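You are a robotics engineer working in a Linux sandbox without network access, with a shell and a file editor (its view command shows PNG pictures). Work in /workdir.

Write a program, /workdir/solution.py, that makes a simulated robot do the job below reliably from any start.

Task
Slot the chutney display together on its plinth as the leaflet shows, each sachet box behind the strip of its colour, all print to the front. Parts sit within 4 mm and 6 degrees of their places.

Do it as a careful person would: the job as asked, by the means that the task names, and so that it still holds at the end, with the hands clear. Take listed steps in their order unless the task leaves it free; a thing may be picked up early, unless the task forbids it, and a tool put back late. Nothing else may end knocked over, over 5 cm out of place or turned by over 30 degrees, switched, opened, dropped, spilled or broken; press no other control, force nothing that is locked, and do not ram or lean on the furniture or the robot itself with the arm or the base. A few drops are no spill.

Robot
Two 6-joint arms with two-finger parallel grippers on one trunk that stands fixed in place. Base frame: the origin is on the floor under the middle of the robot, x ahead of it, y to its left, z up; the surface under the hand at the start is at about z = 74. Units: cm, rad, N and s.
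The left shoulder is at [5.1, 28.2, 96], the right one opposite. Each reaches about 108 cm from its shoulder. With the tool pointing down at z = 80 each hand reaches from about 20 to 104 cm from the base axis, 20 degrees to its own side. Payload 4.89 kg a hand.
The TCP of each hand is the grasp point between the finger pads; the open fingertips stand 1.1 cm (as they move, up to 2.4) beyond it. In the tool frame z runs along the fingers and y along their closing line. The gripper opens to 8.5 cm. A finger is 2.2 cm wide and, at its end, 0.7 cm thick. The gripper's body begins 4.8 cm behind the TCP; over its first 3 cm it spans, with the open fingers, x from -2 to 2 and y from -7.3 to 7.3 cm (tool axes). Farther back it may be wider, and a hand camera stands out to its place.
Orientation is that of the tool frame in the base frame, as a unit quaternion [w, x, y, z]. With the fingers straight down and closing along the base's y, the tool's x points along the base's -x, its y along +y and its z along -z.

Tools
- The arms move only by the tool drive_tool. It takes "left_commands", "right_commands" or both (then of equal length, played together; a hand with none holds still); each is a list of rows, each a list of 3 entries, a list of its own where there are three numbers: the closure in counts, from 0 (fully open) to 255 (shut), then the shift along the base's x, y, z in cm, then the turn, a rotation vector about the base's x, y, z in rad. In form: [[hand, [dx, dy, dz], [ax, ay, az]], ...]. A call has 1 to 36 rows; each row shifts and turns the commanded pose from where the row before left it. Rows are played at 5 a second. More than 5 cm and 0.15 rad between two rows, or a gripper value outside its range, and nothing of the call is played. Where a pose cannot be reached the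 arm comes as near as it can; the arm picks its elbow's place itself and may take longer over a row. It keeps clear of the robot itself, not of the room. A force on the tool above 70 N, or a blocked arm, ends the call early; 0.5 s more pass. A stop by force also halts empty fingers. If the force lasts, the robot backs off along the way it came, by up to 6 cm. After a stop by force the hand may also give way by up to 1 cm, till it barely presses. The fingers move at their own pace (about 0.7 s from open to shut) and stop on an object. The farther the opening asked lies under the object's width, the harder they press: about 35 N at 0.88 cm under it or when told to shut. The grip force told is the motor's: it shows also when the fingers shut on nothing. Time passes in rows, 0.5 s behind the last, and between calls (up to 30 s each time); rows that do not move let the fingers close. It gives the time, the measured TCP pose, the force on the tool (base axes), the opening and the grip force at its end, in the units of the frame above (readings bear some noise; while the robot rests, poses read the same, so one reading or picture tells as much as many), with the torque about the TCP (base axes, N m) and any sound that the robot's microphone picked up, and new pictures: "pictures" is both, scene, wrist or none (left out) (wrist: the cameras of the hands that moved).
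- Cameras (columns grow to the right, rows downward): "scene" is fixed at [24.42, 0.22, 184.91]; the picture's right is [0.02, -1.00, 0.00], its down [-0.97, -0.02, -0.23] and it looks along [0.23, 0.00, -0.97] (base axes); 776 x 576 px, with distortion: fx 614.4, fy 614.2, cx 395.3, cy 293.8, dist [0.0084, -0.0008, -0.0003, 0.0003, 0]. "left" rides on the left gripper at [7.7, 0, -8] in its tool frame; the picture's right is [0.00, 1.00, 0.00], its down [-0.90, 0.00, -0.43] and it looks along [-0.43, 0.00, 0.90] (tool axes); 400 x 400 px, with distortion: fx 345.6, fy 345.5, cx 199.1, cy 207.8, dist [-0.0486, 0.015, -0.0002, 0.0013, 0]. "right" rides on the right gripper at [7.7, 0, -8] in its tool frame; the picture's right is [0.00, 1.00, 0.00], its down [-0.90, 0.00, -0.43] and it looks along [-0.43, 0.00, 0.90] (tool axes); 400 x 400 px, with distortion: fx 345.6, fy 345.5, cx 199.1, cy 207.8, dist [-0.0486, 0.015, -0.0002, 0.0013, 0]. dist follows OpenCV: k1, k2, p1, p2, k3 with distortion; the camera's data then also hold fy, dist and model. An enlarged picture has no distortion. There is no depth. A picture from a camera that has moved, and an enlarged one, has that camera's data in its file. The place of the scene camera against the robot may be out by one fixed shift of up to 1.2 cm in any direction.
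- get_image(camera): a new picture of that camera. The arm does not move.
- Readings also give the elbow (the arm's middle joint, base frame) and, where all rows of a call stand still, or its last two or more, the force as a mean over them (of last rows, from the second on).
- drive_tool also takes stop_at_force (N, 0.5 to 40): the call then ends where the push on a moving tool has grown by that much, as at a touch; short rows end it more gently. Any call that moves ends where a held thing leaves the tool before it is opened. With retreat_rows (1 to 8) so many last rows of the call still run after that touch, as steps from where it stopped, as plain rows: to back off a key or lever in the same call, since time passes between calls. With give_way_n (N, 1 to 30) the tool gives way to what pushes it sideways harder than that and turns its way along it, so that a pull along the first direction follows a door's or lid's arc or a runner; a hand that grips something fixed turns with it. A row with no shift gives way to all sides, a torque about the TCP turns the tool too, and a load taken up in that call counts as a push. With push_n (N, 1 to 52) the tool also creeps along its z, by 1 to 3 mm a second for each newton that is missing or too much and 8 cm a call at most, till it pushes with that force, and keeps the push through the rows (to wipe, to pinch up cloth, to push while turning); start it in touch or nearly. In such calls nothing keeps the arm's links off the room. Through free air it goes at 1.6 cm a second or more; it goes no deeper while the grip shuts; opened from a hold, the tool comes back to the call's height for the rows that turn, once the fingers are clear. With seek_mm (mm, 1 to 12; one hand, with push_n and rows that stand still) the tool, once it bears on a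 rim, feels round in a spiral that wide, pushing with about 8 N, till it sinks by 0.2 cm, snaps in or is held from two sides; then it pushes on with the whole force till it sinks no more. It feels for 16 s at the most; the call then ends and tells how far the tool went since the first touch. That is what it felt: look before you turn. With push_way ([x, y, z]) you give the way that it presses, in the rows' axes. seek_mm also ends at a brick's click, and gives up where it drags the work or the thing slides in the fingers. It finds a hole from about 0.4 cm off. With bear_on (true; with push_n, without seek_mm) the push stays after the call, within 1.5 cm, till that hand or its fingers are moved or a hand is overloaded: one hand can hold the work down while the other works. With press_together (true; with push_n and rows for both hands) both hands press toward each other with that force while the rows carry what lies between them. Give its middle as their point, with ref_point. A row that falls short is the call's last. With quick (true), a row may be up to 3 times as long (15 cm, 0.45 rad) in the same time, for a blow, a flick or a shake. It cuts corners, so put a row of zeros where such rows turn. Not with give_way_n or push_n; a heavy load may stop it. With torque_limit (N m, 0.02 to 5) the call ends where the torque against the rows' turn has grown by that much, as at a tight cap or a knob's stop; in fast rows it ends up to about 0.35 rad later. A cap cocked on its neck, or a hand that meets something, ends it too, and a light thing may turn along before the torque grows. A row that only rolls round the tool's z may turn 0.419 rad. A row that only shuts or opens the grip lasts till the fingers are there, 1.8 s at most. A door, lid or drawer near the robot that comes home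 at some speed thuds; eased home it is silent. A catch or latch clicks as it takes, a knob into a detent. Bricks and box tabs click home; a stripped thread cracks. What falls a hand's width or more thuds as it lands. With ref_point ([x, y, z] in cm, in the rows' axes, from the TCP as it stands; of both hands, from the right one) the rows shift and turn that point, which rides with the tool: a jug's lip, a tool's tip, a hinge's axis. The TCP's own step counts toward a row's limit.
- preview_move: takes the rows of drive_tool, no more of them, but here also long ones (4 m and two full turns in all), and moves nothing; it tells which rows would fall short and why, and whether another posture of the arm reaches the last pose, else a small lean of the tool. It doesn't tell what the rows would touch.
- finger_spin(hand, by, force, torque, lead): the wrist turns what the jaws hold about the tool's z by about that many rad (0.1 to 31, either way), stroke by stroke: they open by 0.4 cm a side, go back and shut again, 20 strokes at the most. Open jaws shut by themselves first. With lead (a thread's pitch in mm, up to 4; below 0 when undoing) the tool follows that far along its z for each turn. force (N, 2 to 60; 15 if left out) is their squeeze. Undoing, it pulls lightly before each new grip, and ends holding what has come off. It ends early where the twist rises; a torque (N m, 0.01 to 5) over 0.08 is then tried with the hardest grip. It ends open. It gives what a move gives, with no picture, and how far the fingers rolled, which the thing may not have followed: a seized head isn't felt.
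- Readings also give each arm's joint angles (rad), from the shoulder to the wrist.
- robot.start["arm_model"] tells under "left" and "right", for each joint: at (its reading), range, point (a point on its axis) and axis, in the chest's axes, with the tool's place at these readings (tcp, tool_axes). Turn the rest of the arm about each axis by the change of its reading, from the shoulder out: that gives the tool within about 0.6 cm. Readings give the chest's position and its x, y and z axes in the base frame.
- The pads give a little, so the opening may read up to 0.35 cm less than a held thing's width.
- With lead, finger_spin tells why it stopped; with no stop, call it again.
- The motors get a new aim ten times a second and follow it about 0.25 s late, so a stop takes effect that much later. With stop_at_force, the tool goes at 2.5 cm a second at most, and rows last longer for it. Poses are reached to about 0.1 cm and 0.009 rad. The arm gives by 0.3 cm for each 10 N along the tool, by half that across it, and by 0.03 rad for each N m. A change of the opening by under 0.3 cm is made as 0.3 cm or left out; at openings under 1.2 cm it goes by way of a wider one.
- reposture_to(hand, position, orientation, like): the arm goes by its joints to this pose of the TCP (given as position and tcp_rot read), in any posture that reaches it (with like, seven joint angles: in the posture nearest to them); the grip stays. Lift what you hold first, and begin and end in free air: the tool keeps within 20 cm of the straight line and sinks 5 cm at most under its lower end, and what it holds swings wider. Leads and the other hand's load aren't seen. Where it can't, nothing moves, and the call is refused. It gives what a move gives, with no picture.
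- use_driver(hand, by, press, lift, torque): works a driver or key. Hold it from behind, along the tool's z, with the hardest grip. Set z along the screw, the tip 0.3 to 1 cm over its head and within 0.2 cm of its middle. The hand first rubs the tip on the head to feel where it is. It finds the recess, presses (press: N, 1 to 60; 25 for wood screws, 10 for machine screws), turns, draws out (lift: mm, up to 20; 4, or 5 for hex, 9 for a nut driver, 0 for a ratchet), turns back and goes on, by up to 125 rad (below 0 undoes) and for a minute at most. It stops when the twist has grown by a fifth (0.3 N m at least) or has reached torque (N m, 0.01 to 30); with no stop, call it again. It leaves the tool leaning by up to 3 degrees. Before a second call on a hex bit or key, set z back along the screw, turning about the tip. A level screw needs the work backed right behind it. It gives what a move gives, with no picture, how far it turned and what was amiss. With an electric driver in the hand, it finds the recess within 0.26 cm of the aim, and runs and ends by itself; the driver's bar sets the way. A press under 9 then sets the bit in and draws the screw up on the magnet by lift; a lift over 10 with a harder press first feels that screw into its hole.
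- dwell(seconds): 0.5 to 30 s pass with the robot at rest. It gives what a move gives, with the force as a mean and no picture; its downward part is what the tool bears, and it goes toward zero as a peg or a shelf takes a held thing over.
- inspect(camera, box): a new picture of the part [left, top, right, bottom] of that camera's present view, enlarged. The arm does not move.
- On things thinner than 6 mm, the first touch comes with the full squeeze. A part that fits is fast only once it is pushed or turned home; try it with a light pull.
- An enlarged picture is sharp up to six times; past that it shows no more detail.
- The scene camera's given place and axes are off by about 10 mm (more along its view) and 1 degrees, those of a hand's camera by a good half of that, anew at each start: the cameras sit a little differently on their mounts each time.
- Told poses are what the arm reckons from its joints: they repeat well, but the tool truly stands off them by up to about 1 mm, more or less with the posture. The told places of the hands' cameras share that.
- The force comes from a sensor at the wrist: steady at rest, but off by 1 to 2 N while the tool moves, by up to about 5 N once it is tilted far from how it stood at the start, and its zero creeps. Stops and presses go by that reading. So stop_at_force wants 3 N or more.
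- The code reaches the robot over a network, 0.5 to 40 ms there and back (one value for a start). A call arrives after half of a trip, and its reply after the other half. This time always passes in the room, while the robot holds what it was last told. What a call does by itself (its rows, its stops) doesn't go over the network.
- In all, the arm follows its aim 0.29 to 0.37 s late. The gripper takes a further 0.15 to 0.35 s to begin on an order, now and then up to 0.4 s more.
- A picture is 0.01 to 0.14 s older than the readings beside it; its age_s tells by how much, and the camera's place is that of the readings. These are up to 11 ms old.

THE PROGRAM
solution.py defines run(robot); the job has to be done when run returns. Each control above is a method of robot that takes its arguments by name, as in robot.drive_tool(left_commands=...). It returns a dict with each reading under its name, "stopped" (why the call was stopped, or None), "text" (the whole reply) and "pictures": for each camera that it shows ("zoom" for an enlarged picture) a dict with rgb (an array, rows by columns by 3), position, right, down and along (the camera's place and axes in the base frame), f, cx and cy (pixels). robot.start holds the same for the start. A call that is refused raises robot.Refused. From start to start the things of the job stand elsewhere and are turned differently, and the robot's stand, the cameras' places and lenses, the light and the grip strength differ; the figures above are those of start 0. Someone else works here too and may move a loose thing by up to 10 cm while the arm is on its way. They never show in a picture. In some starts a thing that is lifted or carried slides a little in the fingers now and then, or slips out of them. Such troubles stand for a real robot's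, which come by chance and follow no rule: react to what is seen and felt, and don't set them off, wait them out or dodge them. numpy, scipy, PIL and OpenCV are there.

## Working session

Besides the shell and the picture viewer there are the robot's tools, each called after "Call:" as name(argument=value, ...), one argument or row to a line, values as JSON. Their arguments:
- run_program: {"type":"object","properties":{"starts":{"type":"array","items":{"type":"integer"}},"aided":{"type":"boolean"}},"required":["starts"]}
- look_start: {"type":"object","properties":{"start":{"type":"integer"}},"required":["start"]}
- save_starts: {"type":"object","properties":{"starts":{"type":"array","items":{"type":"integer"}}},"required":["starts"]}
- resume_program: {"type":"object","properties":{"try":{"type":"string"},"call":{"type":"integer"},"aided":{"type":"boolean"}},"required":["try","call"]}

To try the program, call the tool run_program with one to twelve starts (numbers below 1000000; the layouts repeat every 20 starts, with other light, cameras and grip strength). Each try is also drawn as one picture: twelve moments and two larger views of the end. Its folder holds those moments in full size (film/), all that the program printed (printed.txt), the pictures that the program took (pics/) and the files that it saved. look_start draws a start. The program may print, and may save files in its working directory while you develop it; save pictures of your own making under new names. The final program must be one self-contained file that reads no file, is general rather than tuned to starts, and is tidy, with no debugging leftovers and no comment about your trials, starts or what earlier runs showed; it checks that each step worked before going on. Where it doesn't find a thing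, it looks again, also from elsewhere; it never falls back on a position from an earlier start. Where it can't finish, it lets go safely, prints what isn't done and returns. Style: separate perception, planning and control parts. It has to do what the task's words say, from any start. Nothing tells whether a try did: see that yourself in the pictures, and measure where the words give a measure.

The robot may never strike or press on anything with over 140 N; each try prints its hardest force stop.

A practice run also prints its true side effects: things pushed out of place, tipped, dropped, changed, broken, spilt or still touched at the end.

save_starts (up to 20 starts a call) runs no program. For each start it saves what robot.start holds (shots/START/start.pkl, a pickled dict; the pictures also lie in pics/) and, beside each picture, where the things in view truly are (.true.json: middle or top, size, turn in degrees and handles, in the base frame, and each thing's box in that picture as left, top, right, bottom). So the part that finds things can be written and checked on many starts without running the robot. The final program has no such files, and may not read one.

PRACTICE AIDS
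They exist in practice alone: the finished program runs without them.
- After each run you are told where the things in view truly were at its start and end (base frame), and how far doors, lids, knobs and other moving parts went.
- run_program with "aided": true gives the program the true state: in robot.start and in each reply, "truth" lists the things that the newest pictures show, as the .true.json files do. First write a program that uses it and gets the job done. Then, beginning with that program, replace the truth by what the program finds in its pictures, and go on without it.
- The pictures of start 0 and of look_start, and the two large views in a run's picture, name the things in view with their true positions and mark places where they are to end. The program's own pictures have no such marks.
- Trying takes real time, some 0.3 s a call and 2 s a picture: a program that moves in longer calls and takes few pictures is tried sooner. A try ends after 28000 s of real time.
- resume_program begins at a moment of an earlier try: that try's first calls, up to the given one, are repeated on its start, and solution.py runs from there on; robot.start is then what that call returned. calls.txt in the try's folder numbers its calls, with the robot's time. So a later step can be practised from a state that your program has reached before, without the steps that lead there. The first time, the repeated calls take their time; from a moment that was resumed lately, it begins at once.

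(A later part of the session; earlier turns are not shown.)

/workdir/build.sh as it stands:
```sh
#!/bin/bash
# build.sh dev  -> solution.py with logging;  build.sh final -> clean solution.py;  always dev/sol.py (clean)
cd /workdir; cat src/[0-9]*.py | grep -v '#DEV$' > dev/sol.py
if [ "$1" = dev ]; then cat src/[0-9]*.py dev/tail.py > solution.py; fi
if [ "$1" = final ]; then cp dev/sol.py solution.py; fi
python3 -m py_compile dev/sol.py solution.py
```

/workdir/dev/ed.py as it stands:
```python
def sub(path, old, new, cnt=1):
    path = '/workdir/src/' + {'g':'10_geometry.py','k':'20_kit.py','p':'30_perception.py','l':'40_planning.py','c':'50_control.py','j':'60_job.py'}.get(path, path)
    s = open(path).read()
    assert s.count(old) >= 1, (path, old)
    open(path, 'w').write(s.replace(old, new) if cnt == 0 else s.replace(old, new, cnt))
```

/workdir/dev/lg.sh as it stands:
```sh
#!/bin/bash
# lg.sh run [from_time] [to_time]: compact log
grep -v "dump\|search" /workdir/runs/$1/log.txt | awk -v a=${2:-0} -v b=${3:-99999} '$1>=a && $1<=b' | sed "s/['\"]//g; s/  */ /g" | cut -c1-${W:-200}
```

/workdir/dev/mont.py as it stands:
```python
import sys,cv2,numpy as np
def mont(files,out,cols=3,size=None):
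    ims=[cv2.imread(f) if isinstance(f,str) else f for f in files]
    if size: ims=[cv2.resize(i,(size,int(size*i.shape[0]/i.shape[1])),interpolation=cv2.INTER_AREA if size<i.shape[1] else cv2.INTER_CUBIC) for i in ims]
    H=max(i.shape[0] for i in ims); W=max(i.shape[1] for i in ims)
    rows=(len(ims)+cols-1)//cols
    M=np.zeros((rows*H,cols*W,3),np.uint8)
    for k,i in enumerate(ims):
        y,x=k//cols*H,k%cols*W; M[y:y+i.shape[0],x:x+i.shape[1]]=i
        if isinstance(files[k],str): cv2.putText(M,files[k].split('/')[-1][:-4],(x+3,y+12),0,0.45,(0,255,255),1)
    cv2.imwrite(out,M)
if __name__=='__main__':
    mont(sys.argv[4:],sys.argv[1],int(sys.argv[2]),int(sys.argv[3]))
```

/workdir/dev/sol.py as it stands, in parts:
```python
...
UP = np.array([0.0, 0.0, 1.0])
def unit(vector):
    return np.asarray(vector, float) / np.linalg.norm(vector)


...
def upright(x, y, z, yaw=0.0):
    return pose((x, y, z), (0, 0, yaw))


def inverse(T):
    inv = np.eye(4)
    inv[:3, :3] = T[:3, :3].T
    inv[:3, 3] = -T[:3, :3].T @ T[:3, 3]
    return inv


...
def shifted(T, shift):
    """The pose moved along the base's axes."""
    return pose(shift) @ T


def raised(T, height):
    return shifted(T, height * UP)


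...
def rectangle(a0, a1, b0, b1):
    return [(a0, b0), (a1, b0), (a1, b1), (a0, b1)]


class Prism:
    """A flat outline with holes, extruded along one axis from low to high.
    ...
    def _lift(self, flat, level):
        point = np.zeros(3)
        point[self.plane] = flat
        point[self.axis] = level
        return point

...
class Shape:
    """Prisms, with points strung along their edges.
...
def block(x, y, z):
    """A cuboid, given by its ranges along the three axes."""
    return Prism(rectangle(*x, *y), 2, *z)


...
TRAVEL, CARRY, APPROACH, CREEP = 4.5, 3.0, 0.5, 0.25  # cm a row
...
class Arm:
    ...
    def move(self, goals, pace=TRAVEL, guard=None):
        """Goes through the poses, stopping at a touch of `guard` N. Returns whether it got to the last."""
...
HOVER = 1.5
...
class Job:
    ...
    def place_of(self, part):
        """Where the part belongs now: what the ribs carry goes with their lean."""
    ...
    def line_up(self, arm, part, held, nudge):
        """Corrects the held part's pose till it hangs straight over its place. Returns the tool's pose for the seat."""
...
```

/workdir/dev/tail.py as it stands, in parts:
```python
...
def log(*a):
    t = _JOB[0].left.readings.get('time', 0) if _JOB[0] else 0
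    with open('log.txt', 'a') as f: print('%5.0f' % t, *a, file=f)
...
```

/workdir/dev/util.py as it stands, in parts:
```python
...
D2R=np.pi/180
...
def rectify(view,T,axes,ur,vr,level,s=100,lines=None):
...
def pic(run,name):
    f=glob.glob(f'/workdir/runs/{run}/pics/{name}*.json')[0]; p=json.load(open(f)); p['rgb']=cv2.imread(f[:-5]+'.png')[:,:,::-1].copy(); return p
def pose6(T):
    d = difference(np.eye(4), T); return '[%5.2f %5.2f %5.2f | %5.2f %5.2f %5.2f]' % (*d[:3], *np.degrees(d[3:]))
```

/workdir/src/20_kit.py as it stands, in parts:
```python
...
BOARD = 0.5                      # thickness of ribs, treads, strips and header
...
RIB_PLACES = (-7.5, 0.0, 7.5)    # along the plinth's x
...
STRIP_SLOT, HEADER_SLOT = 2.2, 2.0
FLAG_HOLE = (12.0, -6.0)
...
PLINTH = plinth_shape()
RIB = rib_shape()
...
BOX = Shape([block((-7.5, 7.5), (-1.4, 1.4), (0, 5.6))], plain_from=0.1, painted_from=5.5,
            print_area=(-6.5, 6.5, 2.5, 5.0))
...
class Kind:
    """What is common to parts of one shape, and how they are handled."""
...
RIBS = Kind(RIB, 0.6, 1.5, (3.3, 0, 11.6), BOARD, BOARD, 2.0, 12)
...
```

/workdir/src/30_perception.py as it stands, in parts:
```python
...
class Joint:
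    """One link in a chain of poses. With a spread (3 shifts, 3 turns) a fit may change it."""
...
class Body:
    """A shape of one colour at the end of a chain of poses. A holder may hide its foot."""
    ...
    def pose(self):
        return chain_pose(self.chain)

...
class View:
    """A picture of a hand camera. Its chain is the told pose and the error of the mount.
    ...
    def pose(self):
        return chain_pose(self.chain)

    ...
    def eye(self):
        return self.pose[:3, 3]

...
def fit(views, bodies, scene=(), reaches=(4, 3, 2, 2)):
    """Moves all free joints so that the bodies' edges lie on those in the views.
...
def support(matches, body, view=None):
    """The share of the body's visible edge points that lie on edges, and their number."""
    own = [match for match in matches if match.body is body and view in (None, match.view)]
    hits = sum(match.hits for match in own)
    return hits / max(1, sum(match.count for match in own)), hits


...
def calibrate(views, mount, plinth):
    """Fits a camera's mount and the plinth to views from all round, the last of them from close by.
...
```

View /tmp/a.jpg

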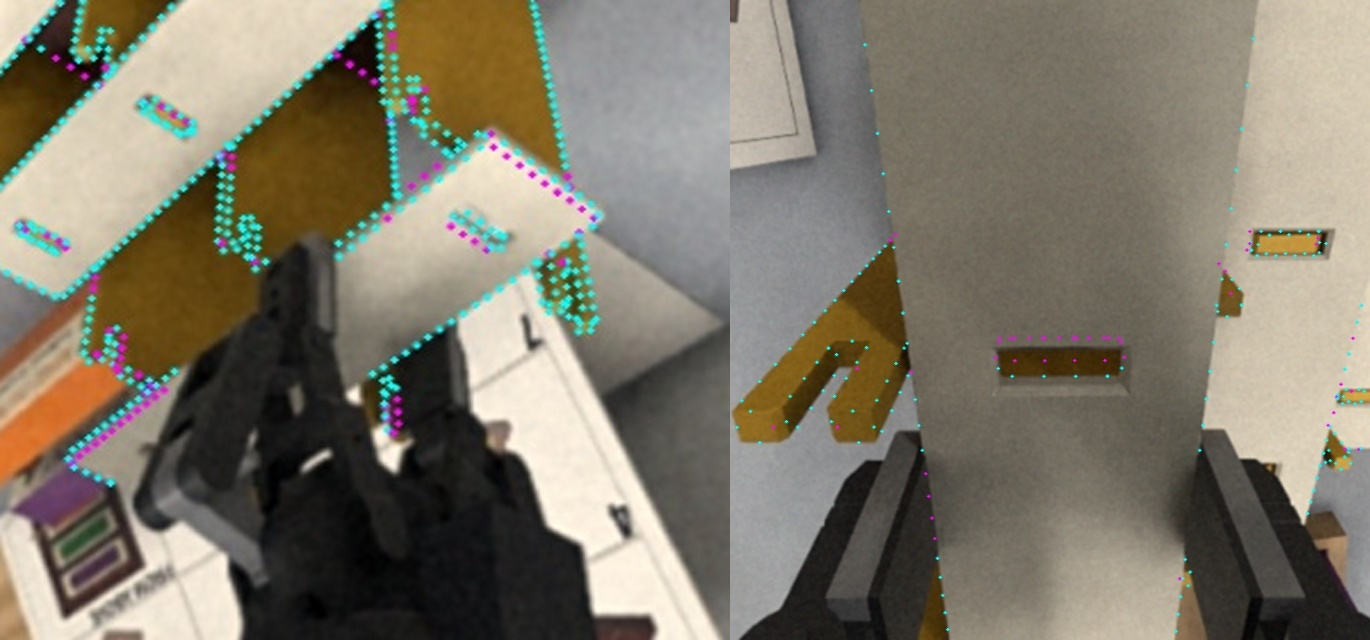

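```bash
cd /workdir && python3 - <<'EOF'
import sys; sys.path.insert(0,'dev')
from ed import sub
sub('g', '''        """Yields each edge's two ends and the outward normals of the faces that meet there."""
        cap = self._lift((0, 0), 1)
        for ring in self.rings:
            sides = np.roll(ring, -1, axis=0) - ring
            normals = [self._lift(unit((b, -a)), 0) for a, b in sides]
            for k, (corner, side) in enumerate(zip(ring, sides)):
                for level, normal in ((self.low, -cap), (self.high, cap)):
                    yield self._lift(corner, level), self._lift(corner + side, level), normal, normals[k]
                yield self._lift(corner, self.low), self._lift(corner, self.high), normals[k - 1], normals[k]
''', '''        """Yields each edge's two ends and the outward normals of the faces that meet there."""
        cap = self._lift((0, 0), 1)
        sides = np.roll(self.ring, -1, axis=0) - self.ring
        normals = [self._lift(unit((b, -a)), 0) for a, b in sides]
        for k, (corner, side) in enumerate(zip(self.ring, sides)):
            for level, normal in ((self.low, -cap), (self.high, cap)):
                yield self._lift(corner, level), self._lift(corner + side, level), normal, normals[k]
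            yield self._lift(corner, self.low), self._lift(corner, self.high), normals[k - 1], normals[k]
''')
sub('g', '''    """A flat outline with holes, extruded along one axis from low to high.
''', '''    """A flat outline, extruded along one axis from low to high.
''')
sub('g', '''    CELL = 0.04

    def __init__(self, outline, axis, low, high, holes=()):
        self.axis, self.low, self.high = axis, low, high
        self.plane = [k for k in range(3) if k != axis]
        self.rings = [self._wound(outline, 1)] + [self._wound(hole, -1) for hole in holes]
        self.origin = self.rings[0].min(0)
        self.lower = self._lift(self.origin, low)
        self.upper = self._lift(self.rings[0].max(0), high)
        cells = [np.round((ring - self.origin) / self.CELL).astype(np.int32) for ring in self.rings]
        mask = np.zeros(cells[0].max(0)[::-1] + 1, np.uint8)
        cv2.fillPoly(mask, cells, 1)
        self.mask = cv2.erode(mask, np.ones((5, 5), np.uint8), borderValue=0).astype(bool)

    @staticmethod
    def _wound(ring, sense):
        ring = np.array(ring, float)
        area = cv2.contourArea(ring.astype(np.float32), oriented=True)
        return ring if area * sense > 0 else ring[::-1]
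''', '''    CELL = 0.04
    SKIN = 0.2  # what is this near to a point does not hide it

    def __init__(self, outline, axis, low, high):
        self.axis, self.low, self.high = axis, low, high
        self.plane = [k for k in range(3) if k != axis]
        ring = np.array(outline, float)
        self.ring = ring if cv2.contourArea(ring.astype(np.float32), oriented=True) > 0 else ring[::-1]
        self.origin = ring.min(0)
        self.lower = self._lift(self.origin, low)
        self.upper = self._lift(ring.max(0), high)
        cells = np.round((ring - self.origin) / self.CELL).astype(np.int32)
        mask = np.zeros(cells.max(0)[::-1] + 1, np.uint8)
        cv2.fillPoly(mask, [cells], 1)
        self.mask = cv2.erode(mask, np.ones((5, 5), np.uint8), borderValue=0).astype(bool)
''')
sub('g', "enter = np.maximum(np.minimum(t0, t1).max(1), 0)", "enter = np.maximum(np.minimum(t0, t1).max(1), self.SKIN / np.linalg.norm(rays, axis=1))")
sub('g', "flat, ring = points[:, self.plane], self.rings[0]", "flat, ring = points[:, self.plane], self.ring")
sub('k', '''def tread_shape():
    holes = [rectangle(x - 0.33, x + 0.33, -0.98, 0.98) for x in RIB_PLACES]
    return Shape([Prism(rectangle(-10, 10, -2.3, 2.3), 2, 0, BOARD, holes)], anchor=(1.5, 0, BOARD))


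def plinth_shape():
    x, y = FLAG_HOLE
    mouths = [rectangle(g - 0.36, g + 0.36, -10.0, 10.0) for g in RIB_PLACES]
    mouths.append(rectangle(x - 0.52, x + 0.52, y - 0.52, y + 0.52))
    level = PLINTH_TOP - 0.03
    marks = [(np.r_[ring[k - 1], level], np.r_[ring[k], level], UP, UP) for ring in mouths for k in range(4)]
    return''', '''def throats(holes, top):
    """The edges that show of chamfered holes in a level face. Each hole is (x, y, width, length)."""
    rings = [rectangle(x - width / 2, x + width / 2, y - length / 2, y + length / 2) for x, y, width, length in holes]
    return [(np.r_[ring[k - 1], top - CHAMFER], np.r_[ring[k], top - CHAMFER], UP, UP)
            for ring in rings for k in range(4)]


def tread_shape():
    marks = throats([(x, 0, SLOT, 1.9) for x in RIB_PLACES], BOARD)
    return Shape([block((-10, 10), (-2.3, 2.3), (0, BOARD))], marks=marks, anchor=(1.5, 0, BOARD))


def plinth_shape():
    marks = throats([(x, 0, SLOT, 19.9) for x in RIB_PLACES] + [(*FLAG_HOLE, 0.9, 0.9)], PLINTH_TOP)
    return''')
sub('k', '''    half, bevel = 0.3, 0.12
    inner = level + np.sign(depth) * bevel
    return [(middle - half - bevel, level), (middle - half, inner), (middle - half, level + depth),
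            (middle + half, level + depth), (middle + half, inner), (middle + half + bevel, level)]''', '''    left, right, inner = middle - SLOT / 2, middle + SLOT / 2, level + np.sign(depth) * CHAMFER
    return [(left - CHAMFER, level), (left, inner), (left, level + depth),
            (right, level + depth), (right, inner), (right + CHAMFER, level)]''')
sub('k', '''PLINTH_TOP = 2.5
''', '''SLOT, CHAMFER = 0.6, 0.12        # of the grooves, notches and holes that take them
PLINTH_TOP = 2.5
''')
sub('k', "STRIP_SLOT, HEADER_SLOT = 2.2, 2.0", "STRIP_SLOT, HEADER_SLOT = 2.1, 2.0")
sub('k', "(0, 0, 3.9), 2.8, 0.25,", "(0, 0, 3.9), 2.8, 0.35,")
sub('k', "BOARD, BOARD, 3.7, 10)", "BOARD, BOARD, 3.6, 10)")
sub('c', '''_grip_force"] > 4 and''', '''_grip_force"] > 2 and''')
sub('l', '''def highest_near(''', '''def way_in(kind):
    """The poses, relative to its place, by which a part goes in: from where it hovers to just below its seat.

    A rib has little play along its groove. So it goes in by its front corner, well inside the
    groove, is slid up to the groove's end and only then is levelled.
    """
    if kind is not RIBS:
        return [pose((0, 0, z)) for z in (kind.entry + HOVER, kind.entry + 0.5, -0.1)]
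    corner = np.array([RIB.lower[0], 0, 0])
    stages = ((0.25, HOVER, 2.5), (0.25, 0.5, 2.5), (0.25, -0.55, 2.5), (-0.15, -0.55, 2.5), (-0.15, -0.55, 0),
              (0, -0.1 - kind.entry, 0))
    return [pose(corner + (x, 0, kind.entry + z), (0, -np.radians(tip), 0)) @ pose(-corner) for x, z, tip in stages]


def highest_near(''')
sub('l', '''DRIVE_STEP =''', '''HOVER = 1.5  # a part is lined up this far over where it first touches the display
DRIVE_STEP =''')
sub('j', '''HOVER = 1.5
''', '')
sub('j', '''        goal = raised(self.place_of(part), part.kind.entry + HOVER) @ inverse(in_hand)
''', '''        goal = self.place_of(part) @ way_in(part.kind)[0] @ inverse(in_hand)
''')
sub('j', '''        """Corrects the held part's pose till it hangs straight over its place. Returns the tool's pose for the seat."""
''', '''        """Corrects the held part's pose till it hovers over its place. Returns the tool's poses for the way in."""
''')
sub('j', '''            place = self.place_of(part) @ pose((*nudge, 0))
            hover = raised(place, part.kind.entry + HOVER)
            miss''', '''            way = [self.place_of(part) @ pose((*nudge, 0)) @ stage for stage in way_in(part.kind)]
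            hover = way[0]
            miss''')
sub('j', '''                seat = arm.aim.copy()
                seat[:3, 3] = arm.pose[:3, 3] + (place - arm.pose @ in_hand)[:3, 3]
                return seat
''', '''                tool = shifted(arm.aim, (hover - arm.pose @ in_hand)[:3, 3])
                return [stage @ inverse(hover) @ tool for stage in way]
''')
sub('j', '''            seat = self.line_up(arm, part, held, nudge)
            hover = raised(seat, kind.entry + HOVER)
            arm.move([hover, raised(seat, kind.entry + 0.5)], APPROACH, guard=6)
            arm.move([raised(seat, -0.1)], CREEP, guard=kind.push)
''', '''            hover, near, *way = self.line_up(arm, part, held, nudge)
            seat = raised(way[-1], 0.1)
            if arm.move([hover, near], APPROACH, guard=6):
                arm.move(way, CREEP, guard=kind.push)
''')
sub('j', '''        if support(matches, self.plinth, views[0])[0] < 0.45:''', '''        log("   display %.2f" % support(matches, *self.display, view=views[0])[0])  #DEV
        if support(matches, *self.display, view=views[0])[0] < 0.45:''')
sub('p', '''def support(matches, body, view=None):
    """The share of the body's visible edge points that lie on edges, and their number."""
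    own = [match for match in matches if match.body is body and view in (None, match.view)]''', '''def support(matches, *bodies, view=None):
    """The share of the bodies' visible edge points that lie on edges, and their number."""
    own = [match for match in matches if match.body in bodies and view in (None, match.view)]''')
sub('p', "support(matches, body, view)", "support(matches, body, view=view)")
sub('p', "support(matches, plinth, view)", "support(matches, plinth, view=view)")
sub('p', "support(matches, plinth, v)", "support(matches, plinth, view=v)")
sub('p', "support(matches, b, v)", "support(matches, b, view=v)")
sub('j', "support(matches, b, v)", "support(matches, b, view=v)")
EOF
./build.sh dev
```

```text
(no output)
```

Call:
run_program(
  starts=[0],
)

```text
start 0: the program ran to its end; ended at 549 s after 372 calls; force stops 0; side effects: none; picture: runs/016_start0/film.png
truly, at the start (base frame, cm): display plinth middle [53.8, 4.0, 75.2], turned -91.0 degrees; stepped rib middle [62.3, 39.2, 84.0], turned -80.0 degrees; stepped rib middle [67.2, 40.1, 84.0], turned -80.0 degrees; stepped rib middle [72.1, 40.9, 84.0], turned -80.0 degrees; display tread middle [36.8, -25.5, 75.6], turned -93.0 degrees; orange front strip middle [47.5, 36.5, 77.6], turned -80.0 degrees; mango sachet box middle [63.1, -20.5, 76.8], turned -91.0 degrees; display tread middle [45.1, -25.8, 75.6], turned -93.0 degrees; green front strip middle [52.4, 37.4, 77.6], turned -80.0 degrees; mint sachet box middle [38.5, 1.6, 76.8], turned -94.0 degrees; display tread middle [53.3, -26.2, 75.6], turned -93.0 degrees; purple front strip middle [42.6, 35.6, 77.6], turned -80.0 degrees; date sachet box middle [67.5, -22.0, 76.8], turned -90.0 degrees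; red header board middle [57.3, 38.3, 81.1], turned -80.0 degrees; star flag middle [60.8, -35.6, 85.2], turned -88.0 degrees; leaflet middle [79.4, -18.0, 87.3], turned -90.0 degrees
truly, at the end (base frame, cm): display plinth middle [53.8, 4.0, 75.2], turned -91.0 degrees; stepped rib middle [53.9, 11.5, 83.9], turned -1.0 degrees; stepped rib middle [53.8, 4.0, 83.9], turned -1.0 degrees; stepped rib middle [53.7, -3.5, 83.9], turned -1.0 degrees; display tread middle [47.4, 4.1, 80.6], turned -91.0 degrees; orange front strip middle [44.8, 4.1, 79.8], turned -91.0 degrees; mango sachet box middle [47.4, 4.2, 87.5], turned -91.0 degrees; display tread middle [53.4, 4.0, 85.1], turned -91.0 degrees; green front strip middle [50.8, 4.1, 84.3], turned -90.0 degrees; mint sachet box middle [38.5, 1.6, 76.8], turned -94.0 degrees; display tread middle [59.4, 4.0, 89.6], turned 89.0 degrees; purple front strip middle [56.8, 4.0, 88.8], turned -91.0 degrees; date sachet box middle [67.5, -22.0, 76.8], turned -90.0 degrees; red header board middle [62.3, 39.2, 81.1], turned -80.0 degrees; star flag middle [60.8, -35.6, 85.2], turned -88.0 degrees; tread rest middle [45.1, -25.8, 74.7], turned -93.0 degrees
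548 SETBACK orange box it could not be seen in the hand
```

```bash
cd /workdir && dev/lg.sh 016_start0 0 60 | cut -c1-150;  dev/lg.sh 016_start0 60 | grep "lowered\|stopped\|PLACED\|SETB\|set back\|gripped" | cut -c1-120; grep -o "display [0-9.]*" runs/016_start0/log.txt | cut -d' ' -f2 | tr '\n' ' '
```

```text
 27 support [0.90/294, 0.99/314, 0.99/316, 1.00/321, 0.93/337, 0.86/96] [[-0.01 -0.01 -0.01 , [ 0.01 -0.00 -0.01 , [ 0.00 0.01 0.00 , [ 0.01 -0.01 0.0
 27 hole [ 4.52 -0.32]
 27 calibrated right True [-0.06 -0.05 2.01 -0.01 -0.01 0.01] maroon [53.85 3.99 75.34] yaw -90.8 tilt 0.0
 52 support [0.94/305, 0.99/313, 1.00/317, 0.99/315, 0.89/322, 0.83/89] [[ 0.00 -0.00 -0.02 , [ 0.00 0.00 -0.03 , [-0.01 0.00 0.04 , [-0.01 0.02 -0.01
 52 hole [ 4.03 -0.26]
 52 calibrated left True [0.14 0.47 1.31 0.01 0. 0.01] maroon [53.74 3.94 75.19] yaw -90.7 tilt 0.0
 102 gripped 0.49 32.7 [0.2, -0.8, -0.1]
 121 lowered left rib -0.03 [-1.8, -0.2, 2.7] [0.07, -0.08, 0.02]
 128 PLACED left rib [-0.01 0.03 -0.04 | 0.02 -0.03 0.10]
 147 gripped 0.52 33.0 [0.2, 0.0, 0.2]
 166 lowered middle rib 0.01 [2.9, -0.1, 2.4] [0.09, 0.19, -0.01]
 173 PLACED middle rib [-0.03 0.02 -0.01 | 0.04 -0.07 0.04]
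 193 gripped 0.49 32.2 [-0.3, -0.2, 0.3]
 213 lowered right rib 0.03 [0.2, -0.9, 2.1] [0.08, -0.28, 0.03]
 220 PLACED right rib [-0.03 0.02 -0.00 | 0.02 -0.04 0.06]
 240 gripped 4.55 20.3 [-0.4, 0.0, 3.0]
 256 lowered lowest tread -0.04 [-0.4, -0.3, 6.0] [-0.02, 0.16, 0.01]
 261 PLACED lowest tread [-0.05 -0.06 -0.02 | -0.54 0.12 0.09]
 284 gripped 4.55 19.8 [0.5, 0.4, 0.8]
 300 lowered middle tread -0.01 [-0.4, 0.2, 2.0] [0.05, 0.04, 0.0]
 304 PLACED middle tread [ 0.01 -0.03 -0.03 | -0.49 0.06 0.18]
 327 gripped 4.55 19.6 [-0.1, -0.1, 0.8]
 346 lowered top tread -0.01 [1.0, 0.2, 3.4] [0.1, 0.08, -0.05]
 350 PLACED top tread [-0.10 -0.04 -0.02 | -0.78 0.09 0.06]
 371 gripped 0.49 32.8 [0.8, -0.4, 1.3]
 390 lowered orange strip 0.02 [3.4, -0.9, 3.0] [0.19, 0.03, -0.02]
 394 PLACED orange strip [ 0.01 -0.03 0.01 | 0.24 -0.08 -0.05]
 413 gripped 0.52 33.2 [0.5, -0.5, 0.4]
 422 set back 5.0 0.05 [ 0.1 -0.6 3.1]
 447 gripped 0.52 32.9 [0.3, -0.4, -0.3]
 465 lowered green strip 0.02 [-0.9, -0.4, 4.7] [0.11, 0.09, 0.0]
 470 PLACED green strip [-0.01 0.02 -0.01 | 0.23 -0.07 0.16]
 493 gripped 0.49 32.6 [0.8, -0.8, 0.1]
 512 lowered purple strip 0.01 [-0.4, -0.1, 4.6] [0.06, 0.12, 0.0]
 516 PLACED purple strip [-0.02 0.01 -0.00 | 0.41 -0.08 0.09]
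 537 gripped 2.64 6.1 [0.3, 0.2, 1.5]
 548 SETBACK orange box it could not be seen in the hand
0.97 0.90 0.90 0.96 0.94 0.93 0.93 0.92 0.89 0.86 0.88 0.87 0.83 0.80 0.81 0.81 0.81 0.82 0.87 0.87 0.85 0.85 0.89 0.87 0.83 0.84 0.84 0.88 
```

```bash
cd /workdir; W=240 dev/lg.sh 016_start0 520; cp $(ls runs/016_start0/d*.jpg | tail -1) /tmp/a.jpg
```

```text
 525 support [1.00/94/1.00, 0.99/88/1.00]
 525 inspect orange [ 63.22 -20.48 76.72] yaw 89.5 tilt 0.0 True 2 2
 525 print (0.3103174603174603, np.False_)
 532 support [1.00/94/1.00, 1.00/72/1.00, 0.99/88/1.00, 0.95/42/1.00]
 532 grasp orange [ 63.08 -20.47 76.79] yaw -90.6 tilt 0.1 opening 3.3 room 0.16 [89.4 0.08 0.03]
 537 gripped 2.64 6.1 [0.3, 0.2, 1.5]
 540 lifted True [ 0.5 -0.2 -2.6] 2.64
 548 support [0.56/43, 0.87/34, 0.71/107, 0.67/18] slip [ 0.02 0.02 0.21 | 0.21 -1.58 0.49] plinth [-0.00 0.09 0.15 | 0.01 -0.00 -0.07] view [ 0.10 0.06 -0.11 | 
 548 display 0.88
 548 SETBACK orange box it could not be seen in the hand
```

View /tmp/a.jpg

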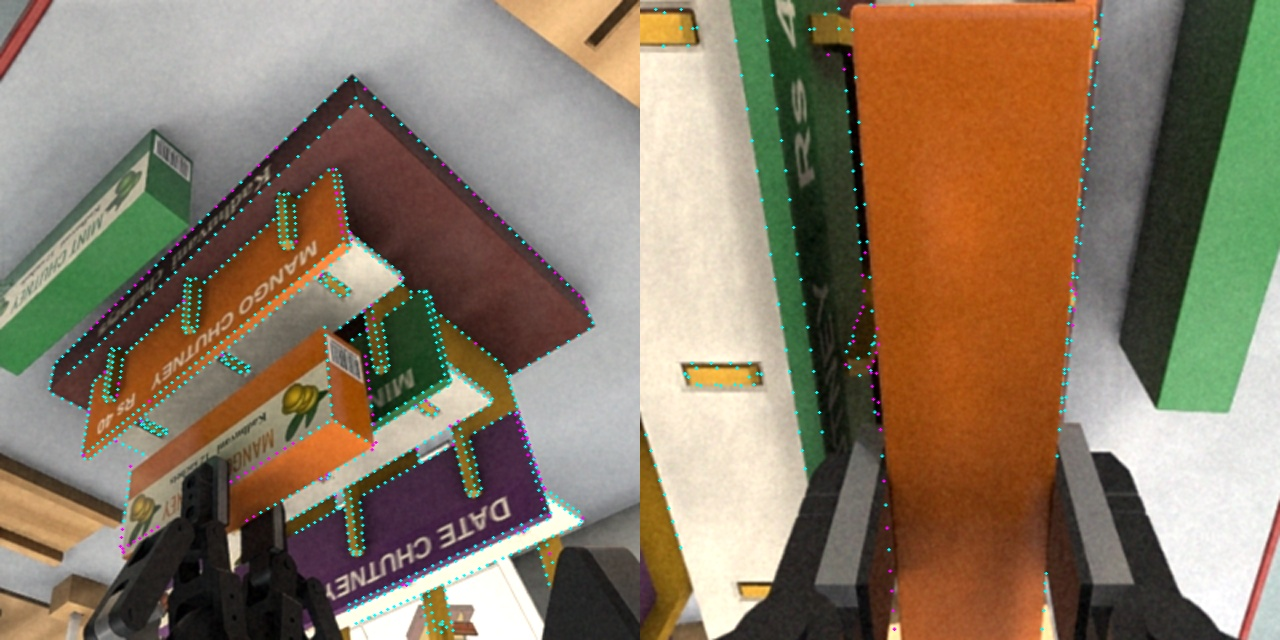

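```bash
cd /workdir && python3 - <<'EOF'
import sys; sys.path.insert(0,'dev')
from ed import sub
sub('g', '''    marks are further edges on their faces. Edges lower than plain_from are left out, and those
    lower than painted_from need not show the part's colour. The anchor is a point near the top that does. print_area is the printed
    rectangle (x and z ranges) of the face towards -y.
    """

    def __init__(self, prisms, spacing=0.5, marks=(), plain_from=-np.inf, painted_from=-np.inf, anchor=None, print_area=None):''',
'''    marks are further edges on their faces. Edges lower than painted_from need not show the part's
    colour; the anchor is a point near the top that does. print_area is the printed rectangle
    (x and z ranges) of the face towards -y.
    """

    def __init__(self, prisms, spacing=0.5, marks=(), painted_from=-np.inf, anchor=None, print_area=None):''')
sub('g', "if length > 0.3 and max(a[2], b[2]) > plain_from:", "if length > 0.3:")
sub('k', '''BOX = Shape([block((-7.5, 7.5), (-1.4, 1.4), (0, 5.6))], plain_from=0.1, painted_from=5.5,
            print_area=(-6.5, 6.5, 2.5, 5.0))''', '''BOX = Shape([block((-7.5, 7.5), (-1.4, 1.4), (0, 5.6))], painted_from=5.5, print_area=(-6.5, 6.5, 2.5, 5.0))''')
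sub('k', 'Kind(BOX, 0.0, 0.0,', 'Kind(BOX, 0.0, 0.1,')
sub('k', "# how much of it the holder hides there", "# how much of it a holder or its own shadow hides there")
sub('p', '''def edge_maps(''', '''def fit_held(views, body, display, scene):
    """Fits the display and a body that may have slid in the fingers. The first view shows it from the side."""
    slide = body.chain[1]
    start = {joint: joint.T for thing in views + display + [body] for joint in thing.chain}
    results = []
    for turn in (None, 0, 0.2, -0.2, 0.45, -0.45):
        for joint, T in start.items():
            joint.T = T
        if turn is not None:
            slide.T = slide.T @ pose(turn=(0, turn, 0))
            fit(views[:1], [body], scene, (22, 16, 12, 9))
        matches = fit(views, display + [body], scene, (7, 5, 3, 2, 2))
        results.append((support(matches, body)[0], matches, {joint: joint.T for joint in start}))
        if results[-1][0] > 0.85:
            break
    if len(results) > 1: log("   hypotheses", np.array([r[0] for r in results]))  #DEV
    _, matches, poses = max(results, key=lambda result: result[0])
    for joint, T in poses.items():
        joint.T = T
    return matches


def edge_maps(''')
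sub('j', '''        if len(body.chain) > 2:
            fit(views[:1], [body], self.scene, (22, 14, 9))
''', '')
sub('j', '''        matches = fit(views, self.display + [body], self.loose, (7, 5, 3, 2, 2))
''', '''        if len(body.chain) > 2:
            matches = fit_held(views, body, self.display, self.scene)
        else:
            matches = fit(views, self.display + [body], self.loose, (7, 5, 3, 2, 2))
''')
EOF
./build.sh dev
cat > dev/sm.sh <<'EOF'
#!/bin/bash
# sm.sh run: only the notable lines
for r in "$@"; do for d in /workdir/runs/$r*; do echo "== $(basename $d): placed $(grep -c PLACED $d/log.txt), end $(tail -1 $d/log.txt | cut -c1-5)"; grep "stopped\|SETB\|hypoth\|NOTE" $d/log.txt | sed "s/['\"]//g; s/  */ /g; s/stopped in row//; s/the force on the tool//" | cut -c1-${W:-130} | head -${N:-14}; done; done
EOF
chmod +x dev/sm.sh
```

```text
(no output)
```

Call:
run_program(
  starts=[0,1,2],
)

```text
start 0: the program ran to its end; ended at 551 s after 372 calls; force stops 0; side effects: none; picture: runs/017_start0/film.png
truly, at the start (base frame, cm): display plinth middle [53.8, 4.0, 75.2], turned -91.0 degrees; stepped rib middle [62.3, 39.2, 84.0], turned -80.0 degrees; stepped rib middle [67.2, 40.1, 84.0], turned -80.0 degrees; stepped rib middle [72.1, 40.9, 84.0], turned -80.0 degrees; display tread middle [36.8, -25.5, 75.6], turned -93.0 degrees; orange front strip middle [47.5, 36.5, 77.6], turned -80.0 degrees; mango sachet box middle [63.1, -20.5, 76.8], turned -91.0 degrees; display tread middle [45.1, -25.8, 75.6], turned -93.0 degrees; green front strip middle [52.4, 37.4, 77.6], turned -80.0 degrees; mint sachet box middle [38.5, 1.6, 76.8], turned -94.0 degrees; display tread middle [53.3, -26.2, 75.6], turned -93.0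 degrees; purple front strip middle [42.6, 35.6, 77.6], turned -80.0 degrees; date sachet box middle [67.5, -22.0, 76.8], turned -90.0 degrees; red header board middle [57.3, 38.3, 81.1], turned -80.0 degrees; star flag middle [60.8, -35.6, 85.2], turned -88.0 degrees; leaflet middle [79.4, -18.0, 87.3], turned -90.0 degrees
truly, at the end (base frame, cm): display plinth middle [53.8, 4.0, 75.2], turned -91.0 degrees; stepped rib middle [53.9, 11.5, 83.9], turned -1.0 degrees; stepped rib middle [53.8, 4.0, 83.9], turned -1.0 degrees; stepped rib middle [53.7, -3.5, 83.9], turned -1.0 degrees; display tread middle [47.4, 4.1, 80.6], turned -91.0 degrees; orange front strip middle [44.8, 4.1, 79.8], turned -91.0 degrees; mango sachet box middle [47.5, 4.0, 87.2], turned -91.0 degrees; display tread middle [53.4, 4.0, 85.1], turned -91.0 degrees; green front strip middle [50.8, 4.1, 84.3], turned -91.0 degrees; mint sachet box middle [38.5, 1.6, 76.8], turned -94.0 degrees; display tread middle [59.5, 3.9, 89.6], turned 90.0 degrees; purple front strip middle [56.7, 4.0, 88.8], turned -91.0 degrees; date sachet box middle [67.5, -22.0, 76.8], turned -90.0 degrees; red header board middle [62.3, 39.1, 81.1], turned -80.0 degrees; star flag middle [60.8, -35.6, 85.2], turned -88.0 degrees; tread rest middle [45.1, -25.8, 74.7], turned -93.0 degrees
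549 SETBACK orange box it could not be seen in the hand

start 1: the program ran to its end; ended at 108 s after 82 calls; force stops 0; side effects: none; picture: runs/017_start1/film.png
truly, at the start (base frame, cm): display plinth middle [58.7, -7.1, 75.2], turned -89.0 degrees; stepped rib middle [61.6, 29.5, 84.0], turned -85.0 degrees; stepped rib middle [66.6, 30.0, 84.0], turned -85.0 degrees; stepped rib middle [71.6, 30.4, 84.0], turned -85.0 degrees; display tread middle [42.5, -34.8, 75.6], turned -86.0 degrees; orange front strip middle [46.7, 28.2, 77.6], turned -85.0 degrees; mango sachet box middle [66.6, -31.6, 76.8], turned -97.0 degrees; display tread middle [50.7, -34.3, 75.6], turned -86.0 degrees; green front strip middle [51.7, 28.7, 77.6], turned -85.0 degrees; mint sachet box middle [40.8, 6.9, 76.8], turned -85.0 degrees; display tread middle [59.0, -33.8, 75.6], turned -86.0 degrees; purple front strip middle [41.7, 27.8, 77.6], turned -85.0 degrees; date sachet box middle [72.5, -32.0, 76.8], turned -90.0 degrees; red header board middle [56.7, 29.1, 81.1], turned -85.0 degrees; star flag middle [69.6, -44.6, 85.2], turned -88.0 degrees; board stand middle [56.7, 29.1, 75.0], turned -85.0 degrees
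truly, at the end (base frame, cm): display plinth middle [58.7, -7.1, 75.2], turned -89.0 degrees; stepped rib middle [61.6, 29.6, 84.1], turned -85.0 degrees; stepped rib middle [66.6, 30.0, 84.0], turned -85.0 degrees; stepped rib middle [71.6, 30.4, 84.0], turned -85.0 degrees; display tread middle [42.5, -34.8, 75.6], turned -86.0 degrees; orange front strip middle [46.7, 28.2, 77.6], turned -85.0 degrees; mango sachet box middle [66.6, -31.6, 76.8], turned -97.0 degrees; display tread middle [50.7, -34.3, 75.6], turned -86.0 degrees; green front strip middle [51.7, 28.7, 77.6], turned -85.0 degrees; mint sachet box middle [40.8, 6.9, 76.8], turned -85.0 degrees; display tread middle [59.0, -33.8, 75.6], turned -86.0 degrees; purple front strip middle [41.7, 27.8, 77.6], turned -85.0 degrees; date sachet box middle [72.5, -32.0, 76.8], turned -90.0 degrees; red header board middle [56.7, 29.1, 81.1], turned -85.0 degrees; star flag middle [69.6, -44.6, 85.2], turned -88.0 degrees; tread rest middle [50.7, -34.3, 74.7], turned -86.0 degrees
108 SETBACK left rib it slipped out of the fingers

start 2: the program ran to its end; ended at 742 s after 484 calls; force stops 0; side effects: none; picture: runs/017_start2/film.png
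truly, at the start (base frame, cm): display plinth middle [60.4, -5.7, 75.2], turned -96.0 degrees; stepped rib middle [69.8, 29.0, 84.0], turned -85.0 degrees; stepped rib middle [74.7, 29.5, 84.0], turned -85.0 degrees; stepped rib middle [79.7, 29.9, 84.0], turned -85.0 degrees; display tread middle [41.3, -34.5, 75.6], turned -94.0 degrees; orange front strip middle [54.8, 27.5, 77.6], turned -85.0 degrees; mango sachet box middle [66.1, -29.8, 76.8], turned -85.0 degrees; display tread middle [49.6, -35.1, 75.6], turned -94.0 degrees; green front strip middle [59.8, 28.0, 77.6], turned -85.0 degrees; mint sachet box middle [41.2, -10.4, 76.8], turned 79.0 degrees; display tread middle [57.9, -35.7, 75.6], turned -94.0 degrees; purple front strip middle [49.8, 27.1, 77.6], turned -85.0 degrees; date sachet box middle [72.5, -32.0, 76.8], turned -90.0 degrees; red header board middle [64.8, 28.5, 81.1], turned -85.0 degrees; star flag middle [65.6, -42.7, 85.2], turned -115.0 degrees; tread rest middle [49.6, -35.1, 74.7], turned -94.0 degrees
truly, at the end (base frame, cm): display plinth middle [60.4, -5.7, 75.2], turned -96.0 degrees; stepped rib middle [61.2, 1.7, 83.9], turned -6.0 degrees; stepped rib middle [60.4, -5.7, 83.9], turned -6.0 degrees; stepped rib middle [59.6, -13.2, 83.9], turned -6.0 degrees; display tread middle [54.2, -5.1, 80.6], turned 84.0 degrees; orange front strip middle [51.5, -4.8, 79.8], turned -96.0 degrees; mango sachet box middle [54.0, -4.9, 83.7], turned -96.0 degrees; display tread middle [60.1, -5.7, 85.1], turned 84.0 degrees; green front strip middle [57.5, -5.5, 84.3], turned -96.0 degrees; mint sachet box middle [60.2, -5.6, 88.2], turned -96.0 degrees; display tread middle [66.1, -6.3, 89.6], turned -96.0 degrees; purple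 front strip middle [63.4, -6.1, 88.8], turned -96.0 degrees; date sachet box middle [66.1, -6.5, 96.7], turned -96.0 degrees; red header board middle [69.8, 29.0, 81.1], turned -85.0 degrees; star flag middle [65.6, -42.7, 85.2], turned -115.0 degrees; leaflet middle [85.1, -24.6, 87.3], turned -91.0 degrees
709 SETBACK purple box it did not come free of its holder
740 SETBACK purple box it could not be seen in the hand
```

```bash
cd /workdir; dev/sm.sh 017
```

```text
== 017_start0: placed 9, end   549
 339 hypotheses [0.83 0.77 0.76 0.76 0.34 0.76]
 345 hypotheses [0.83 0.83 0.83 0.83 0.44 0.54]
 504 hypotheses [0.85 0.86]
 549 hypotheses [0.76 0.75 0.74 0.76 0.76 0.32]
 549 SETBACK orange box it could not be seen in the hand
== 017_start1: placed 0, end   108
 108 left stopped:  10 (left hand): the held thing left the tool; the comma [61.86, 20.67, 110.57] [0.3, 0.2, 0.1] 0.0
 108 SETBACK left rib it slipped out of the fingers
== 017_start2: placed 11, end   740
 305 hypotheses [0.84 0.85 0.86]
 311 hypotheses [0.78 0.78 0.78 0.78 0.42 0.23]
 350 hypotheses [0.8 0.74 0.74 0.74 0.32 0.72]
 356 hypotheses [0.74 0.74 0.74 0.74 0.37 0.56]
 364 hypotheses [0.71 0.71 0.71 0.71 0.32 0.71]
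 367 hypotheses [0.82 0.82 0.35 0.82 0.34 0.82]
 373 hypotheses [0.69 0.71 0.7 0.7 0.35 0.55]
 376 hypotheses [0.81 0.79 0.64 0.78 0.29 0.78]
 382 hypotheses [0.7 0.7 0.71 0.71 0.37 0.52]
 420 hypotheses [0.83 0.85]
 544 hypotheses [0.77 0.76 0.78 0.84 0.77 0.85]
 547 hypotheses [0.77 0.73 0.77 0.77 0.73 0.77]
 554 left stopped:  7 (left hand):  changed by as much [63.41, -6.32, 96.58] [1.0, -0.4, 0.8] 0.47
 556 hypotheses [0.75 0.77 0.77 0.77 0.51 0.77]
```

```bash
cd /workdir; W=200 dev/lg.sh 017_start1 95; W=200 dev/lg.sh 017_start0 540; W=200 dev/lg.sh 017_start2 700; python3 -c "
import cv2,glob,numpy as np
cv2.imwrite('/tmp/a.jpg',np.vstack([cv2.imread(sorted(glob.glob('runs/017_start%d/d*.jpg'%s))[-1]) for s in (0,2)]))"
```

```text
 96 support [0.98/129/1.00, 0.82/47/0.68, 0.90/197/1.00, 0.97/123/1.00, 0.88/187/1.00, 0.91/100/1.00]
 96 grasp gold [61.65 29.53 83.87] yaw -85.1 tilt 0.1 opening 2.7 room 0.63 [-85.07 0.05 0.04]
 103 gripped 0.48 26.7 [0.5, -0.1, 0.5]
 106 lifted True [ 0.4 0.7 -0.3] 0.48
 108 left stopped: stopped in row 10 (left hand): the held thing left the tool; the comma [61.86, 20.67, 110.57] [0.3, 0.2, 0.1] 0.0
 108 SETBACK left rib it slipped out of the fingers
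 540 lifted True [ 0.2 0.1 -2.5] 2.64
 549 hypotheses [0.76 0.75 0.74 0.76 0.76 0.32]
 549 support [0.72/79, 0.89/33, 0.75/113, 0.27/7] slip [ 0.00 0.05 0.25 | 2.20 -0.15 0.12] plinth [-0.10 0.08 0.09 | 0.01 0.00 -0.05] view [ 0.14 -0.00 -0.14 | 
 549 display 0.89
 549 SETBACK orange box it could not be seen in the hand
 704 gripped 2.65 8.8 [0.8, 0.6, -0.2]
 706 right stopped: stopped in row 8 (right hand): the held thing left the tool; the comma [72.51, -32.01, 83.22] [1.0, 0.7, -0.1] 2.47
 706 lifted False [-0.5 -0.3 0.1] 2.47
 709 right stopped: stopped in row 11 (right hand): the force on the tool changed by as mu [72.53, -32.0, 81.8] [0.9, 1.0, 3.4] 2.16
 709 SETBACK purple box it did not come free of its holder
 716 support [0.99/93/1.00]
 716 inspect purple [ 72.76 -31.99 76.69] yaw -89.3 tilt 0.0 True 1 1
 716 print (0.17222222222222222, np.True_)
 723 support [0.99/93/1.00, 0.97/64/1.00]
 723 grasp purple [ 72.64 -31.91 76.68] yaw -89.3 tilt 0.0 opening 3.9 room 3.25 [90.69 0.04 -0.03]
 729 gripped 2.65 9.2 [1.4, 1.1, 0.2]
 731 lifted True [-0.1 0. -2. ] 2.65
 740 hypotheses [0.62 0.66 0.66 0.68 0.66 0.65]
 740 support [0.74/86, 0.55/31, 0.43/40, 0.64/14] slip [ 0.23 0.01 0.23 | 1.16 -0.15 0.08] plinth [-0.04 0.04 -0.21 | -0.00 -0.00 0.08] view [-0.12 -0.17 -0.09 | 
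 740 display 0.71
 740 SETBACK purple box it could not be seen in the hand
```

View /tmp/a.jpg

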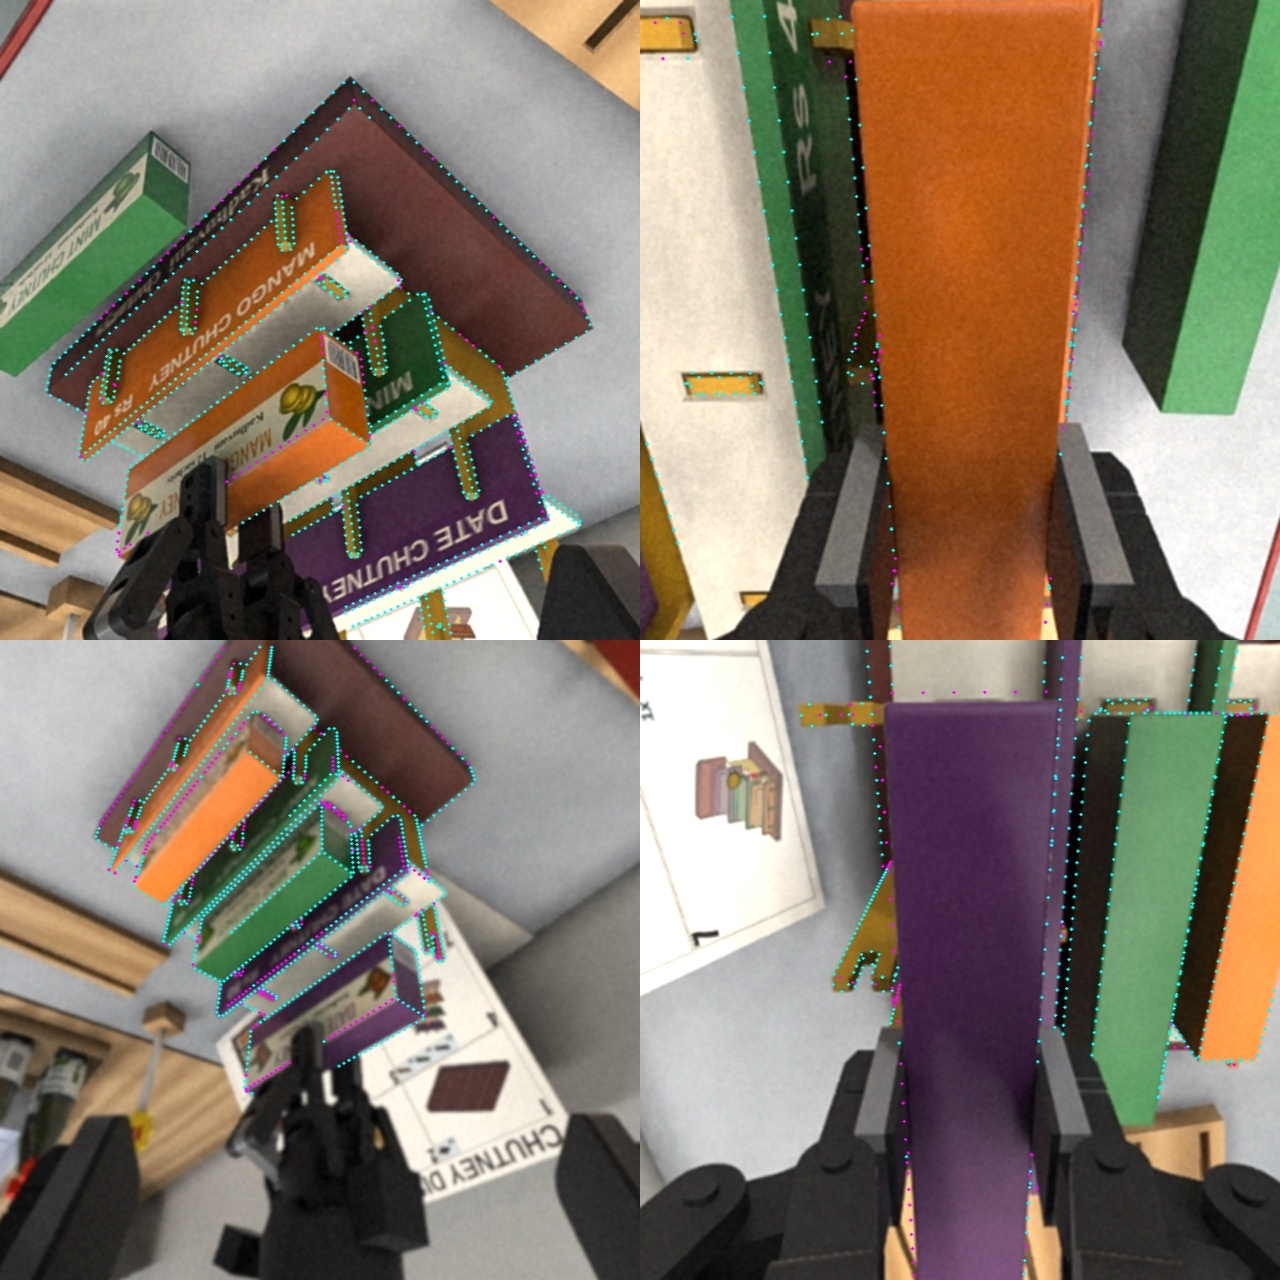

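```bash
cd /workdir && ls runs/017_start2/pics/*.png | tail -42 | xargs -n1 basename | tr '\n' ' '; grep -n "inspect\|calibrated" runs/017_start2/log.txt | tail -5; grep "inspect\|get_image" runs/017_start2/calls.txt | awk '$2>570' | tr '\n' ';'; ls runs/017_start2/pics/*.png | head -12 | xargs -n1 basename | tr '\n' ' '
```

```text
372_zoom.png 373_left.png 378_zoom.png 381_zoom.png 382_left.png 389_zoom.png 394_left.png 404_right.png 405_left.png 407_right.png 408_left.png 413_right.png 414_left.png 419_zoom.png 422_zoom.png 423_left.png 429_zoom.png 434_right.png 444_zoom.png 445_right.png 449_zoom.png 452_zoom.png 453_right.png 459_zoom.png 464_right.png 476_zoom.png 477_right.png 481_zoom.png 483_zoom.png 484_right.png 488_zoom.png 491_zoom.png 492_right.png 500_zoom.png 505_right.png 515_zoom.png 520_right.png 530_left.png 531_right.png 532_scene.png 533_left.png 534_right.png 233:  520 inspect purple [49.88 26.96 77.51] yaw -84.4 tilt 0.5 True 1 1
268:  579 inspect orange [ 66.19 -29.84  76.71] yaw 95.6 tilt 0.0 True 2 2
292:  626 inspect green [ 41.26 -10.39  76.68] yaw -100.7 tilt 0.0 True 1 1
326:  692 inspect purple [ 72.6  -31.98  76.71] yaw 90.2 tilt 0.0 True 1 1
338:  716 inspect purple [ 72.76 -31.99  76.69] yaw -89.3 tilt 0.0 True 1 1
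377 570.2 s inspect;378 570.2 s get_image;384 578.8 s inspect;389 585.6 s get_image;398 603.0 s inspect;399 603.1 s get_image;403 611.6 s inspect;406 616.5 s inspect;407 616.5 s get_image;412 626.6 s inspect;417 633.4 s get_image;428 656.0 s inspect;429 656.0 s get_image;433 664.1 s inspect;435 666.8 s inspect;436 666.8 s get_image;440 675.4 s inspect;443 680.1 s inspect;444 680.1 s get_image;451 691.9 s inspect;456 698.5 s get_image;466 716.3 s inspect;471 722.9 s get_image;480 739.6 s get_image;481 739.6 s get_image;482 742.0 s get_image;483 742.0 s get_image;484 742.1 s get_image;000_left.png 000_right.png 000_scene.png 010_right.png 013_right.png 017_right.png 020_right.png 024_right.png 027_right.png 031_right.png 036_left.png 040_left.png 
```

```bash
cd /workdir && cat >> dev/util.py <<'EOF'
def recal(run,x,y,yaw):
    """mounts and tints from the calibration pictures of a run"""
    out={}
    for h,sl in (('right',slice(2,8)),('left',slice(1,7))):
        names=sorted(os.path.basename(f)[:-5] for f in glob.glob(f'/workdir/runs/{run}/pics/*_{h}.json'))[sl]
        M=Joint(np.eye(4)); vs=[View(pic(run,n),M) for n in names]; pl=Body(PLINTH,'maroon',Joint(upright(x,y,74,yaw*D2R)))
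        assert calibrate(vs,M,pl); out[h]=(M,np.median([v.tint for v in vs],0),pl)
    return out
import os
EOF
cat > dev/t2.py <<'EOF'
from util import *
R='017_start2'; C=recal(R,60.4,-5.7,-96); M,tint,pl=C['right']; ims=[]
for n,c,x,y,yaw in (('429','orange',66.19,-29.84,-84.4),('459','green',41.26,-10.39,-100.7),('515','purple',72.76,-31.99,-89.3)):
    v=View(pic(R,n),M,tint=tint); b=Body(BOX,c,Joint(upright(x,y,73.9,yaw*D2R),[1,1,.08,.002,.002,.1]),sunk=.1)
    m=fit([v],[b],reaches=(6,4,3,2,2)); print(pose6(b.pose),support(m,b))
    ims.append(rectify(v,b.pose,(0,2),(-8,8),(-.5,6.5),-1.4,s=45,lines=[np.array(rectangle(-7.5,7.5,0,5.6))]))
v=View(pic(R,'444'),C['left'][0],tint=C['left'][1])
cv2.imwrite('/tmp/a.jpg',np.hstack([np.vstack(ims),cv2.resize(pic(R,'492')['rgb'][:,:,::-1],(600,945))]))
EOF
python3 dev/t2.py
```

```text
[66.20 -29.84 73.90 | -0.02  0.01 -84.41] (1.0, 94)
[41.26 -10.39 73.86 | -0.01  0.00 -100.67] (1.0, 94)
[72.77 -31.99 73.88 | -0.01 -0.01 -89.32] (1.0, 94)
```

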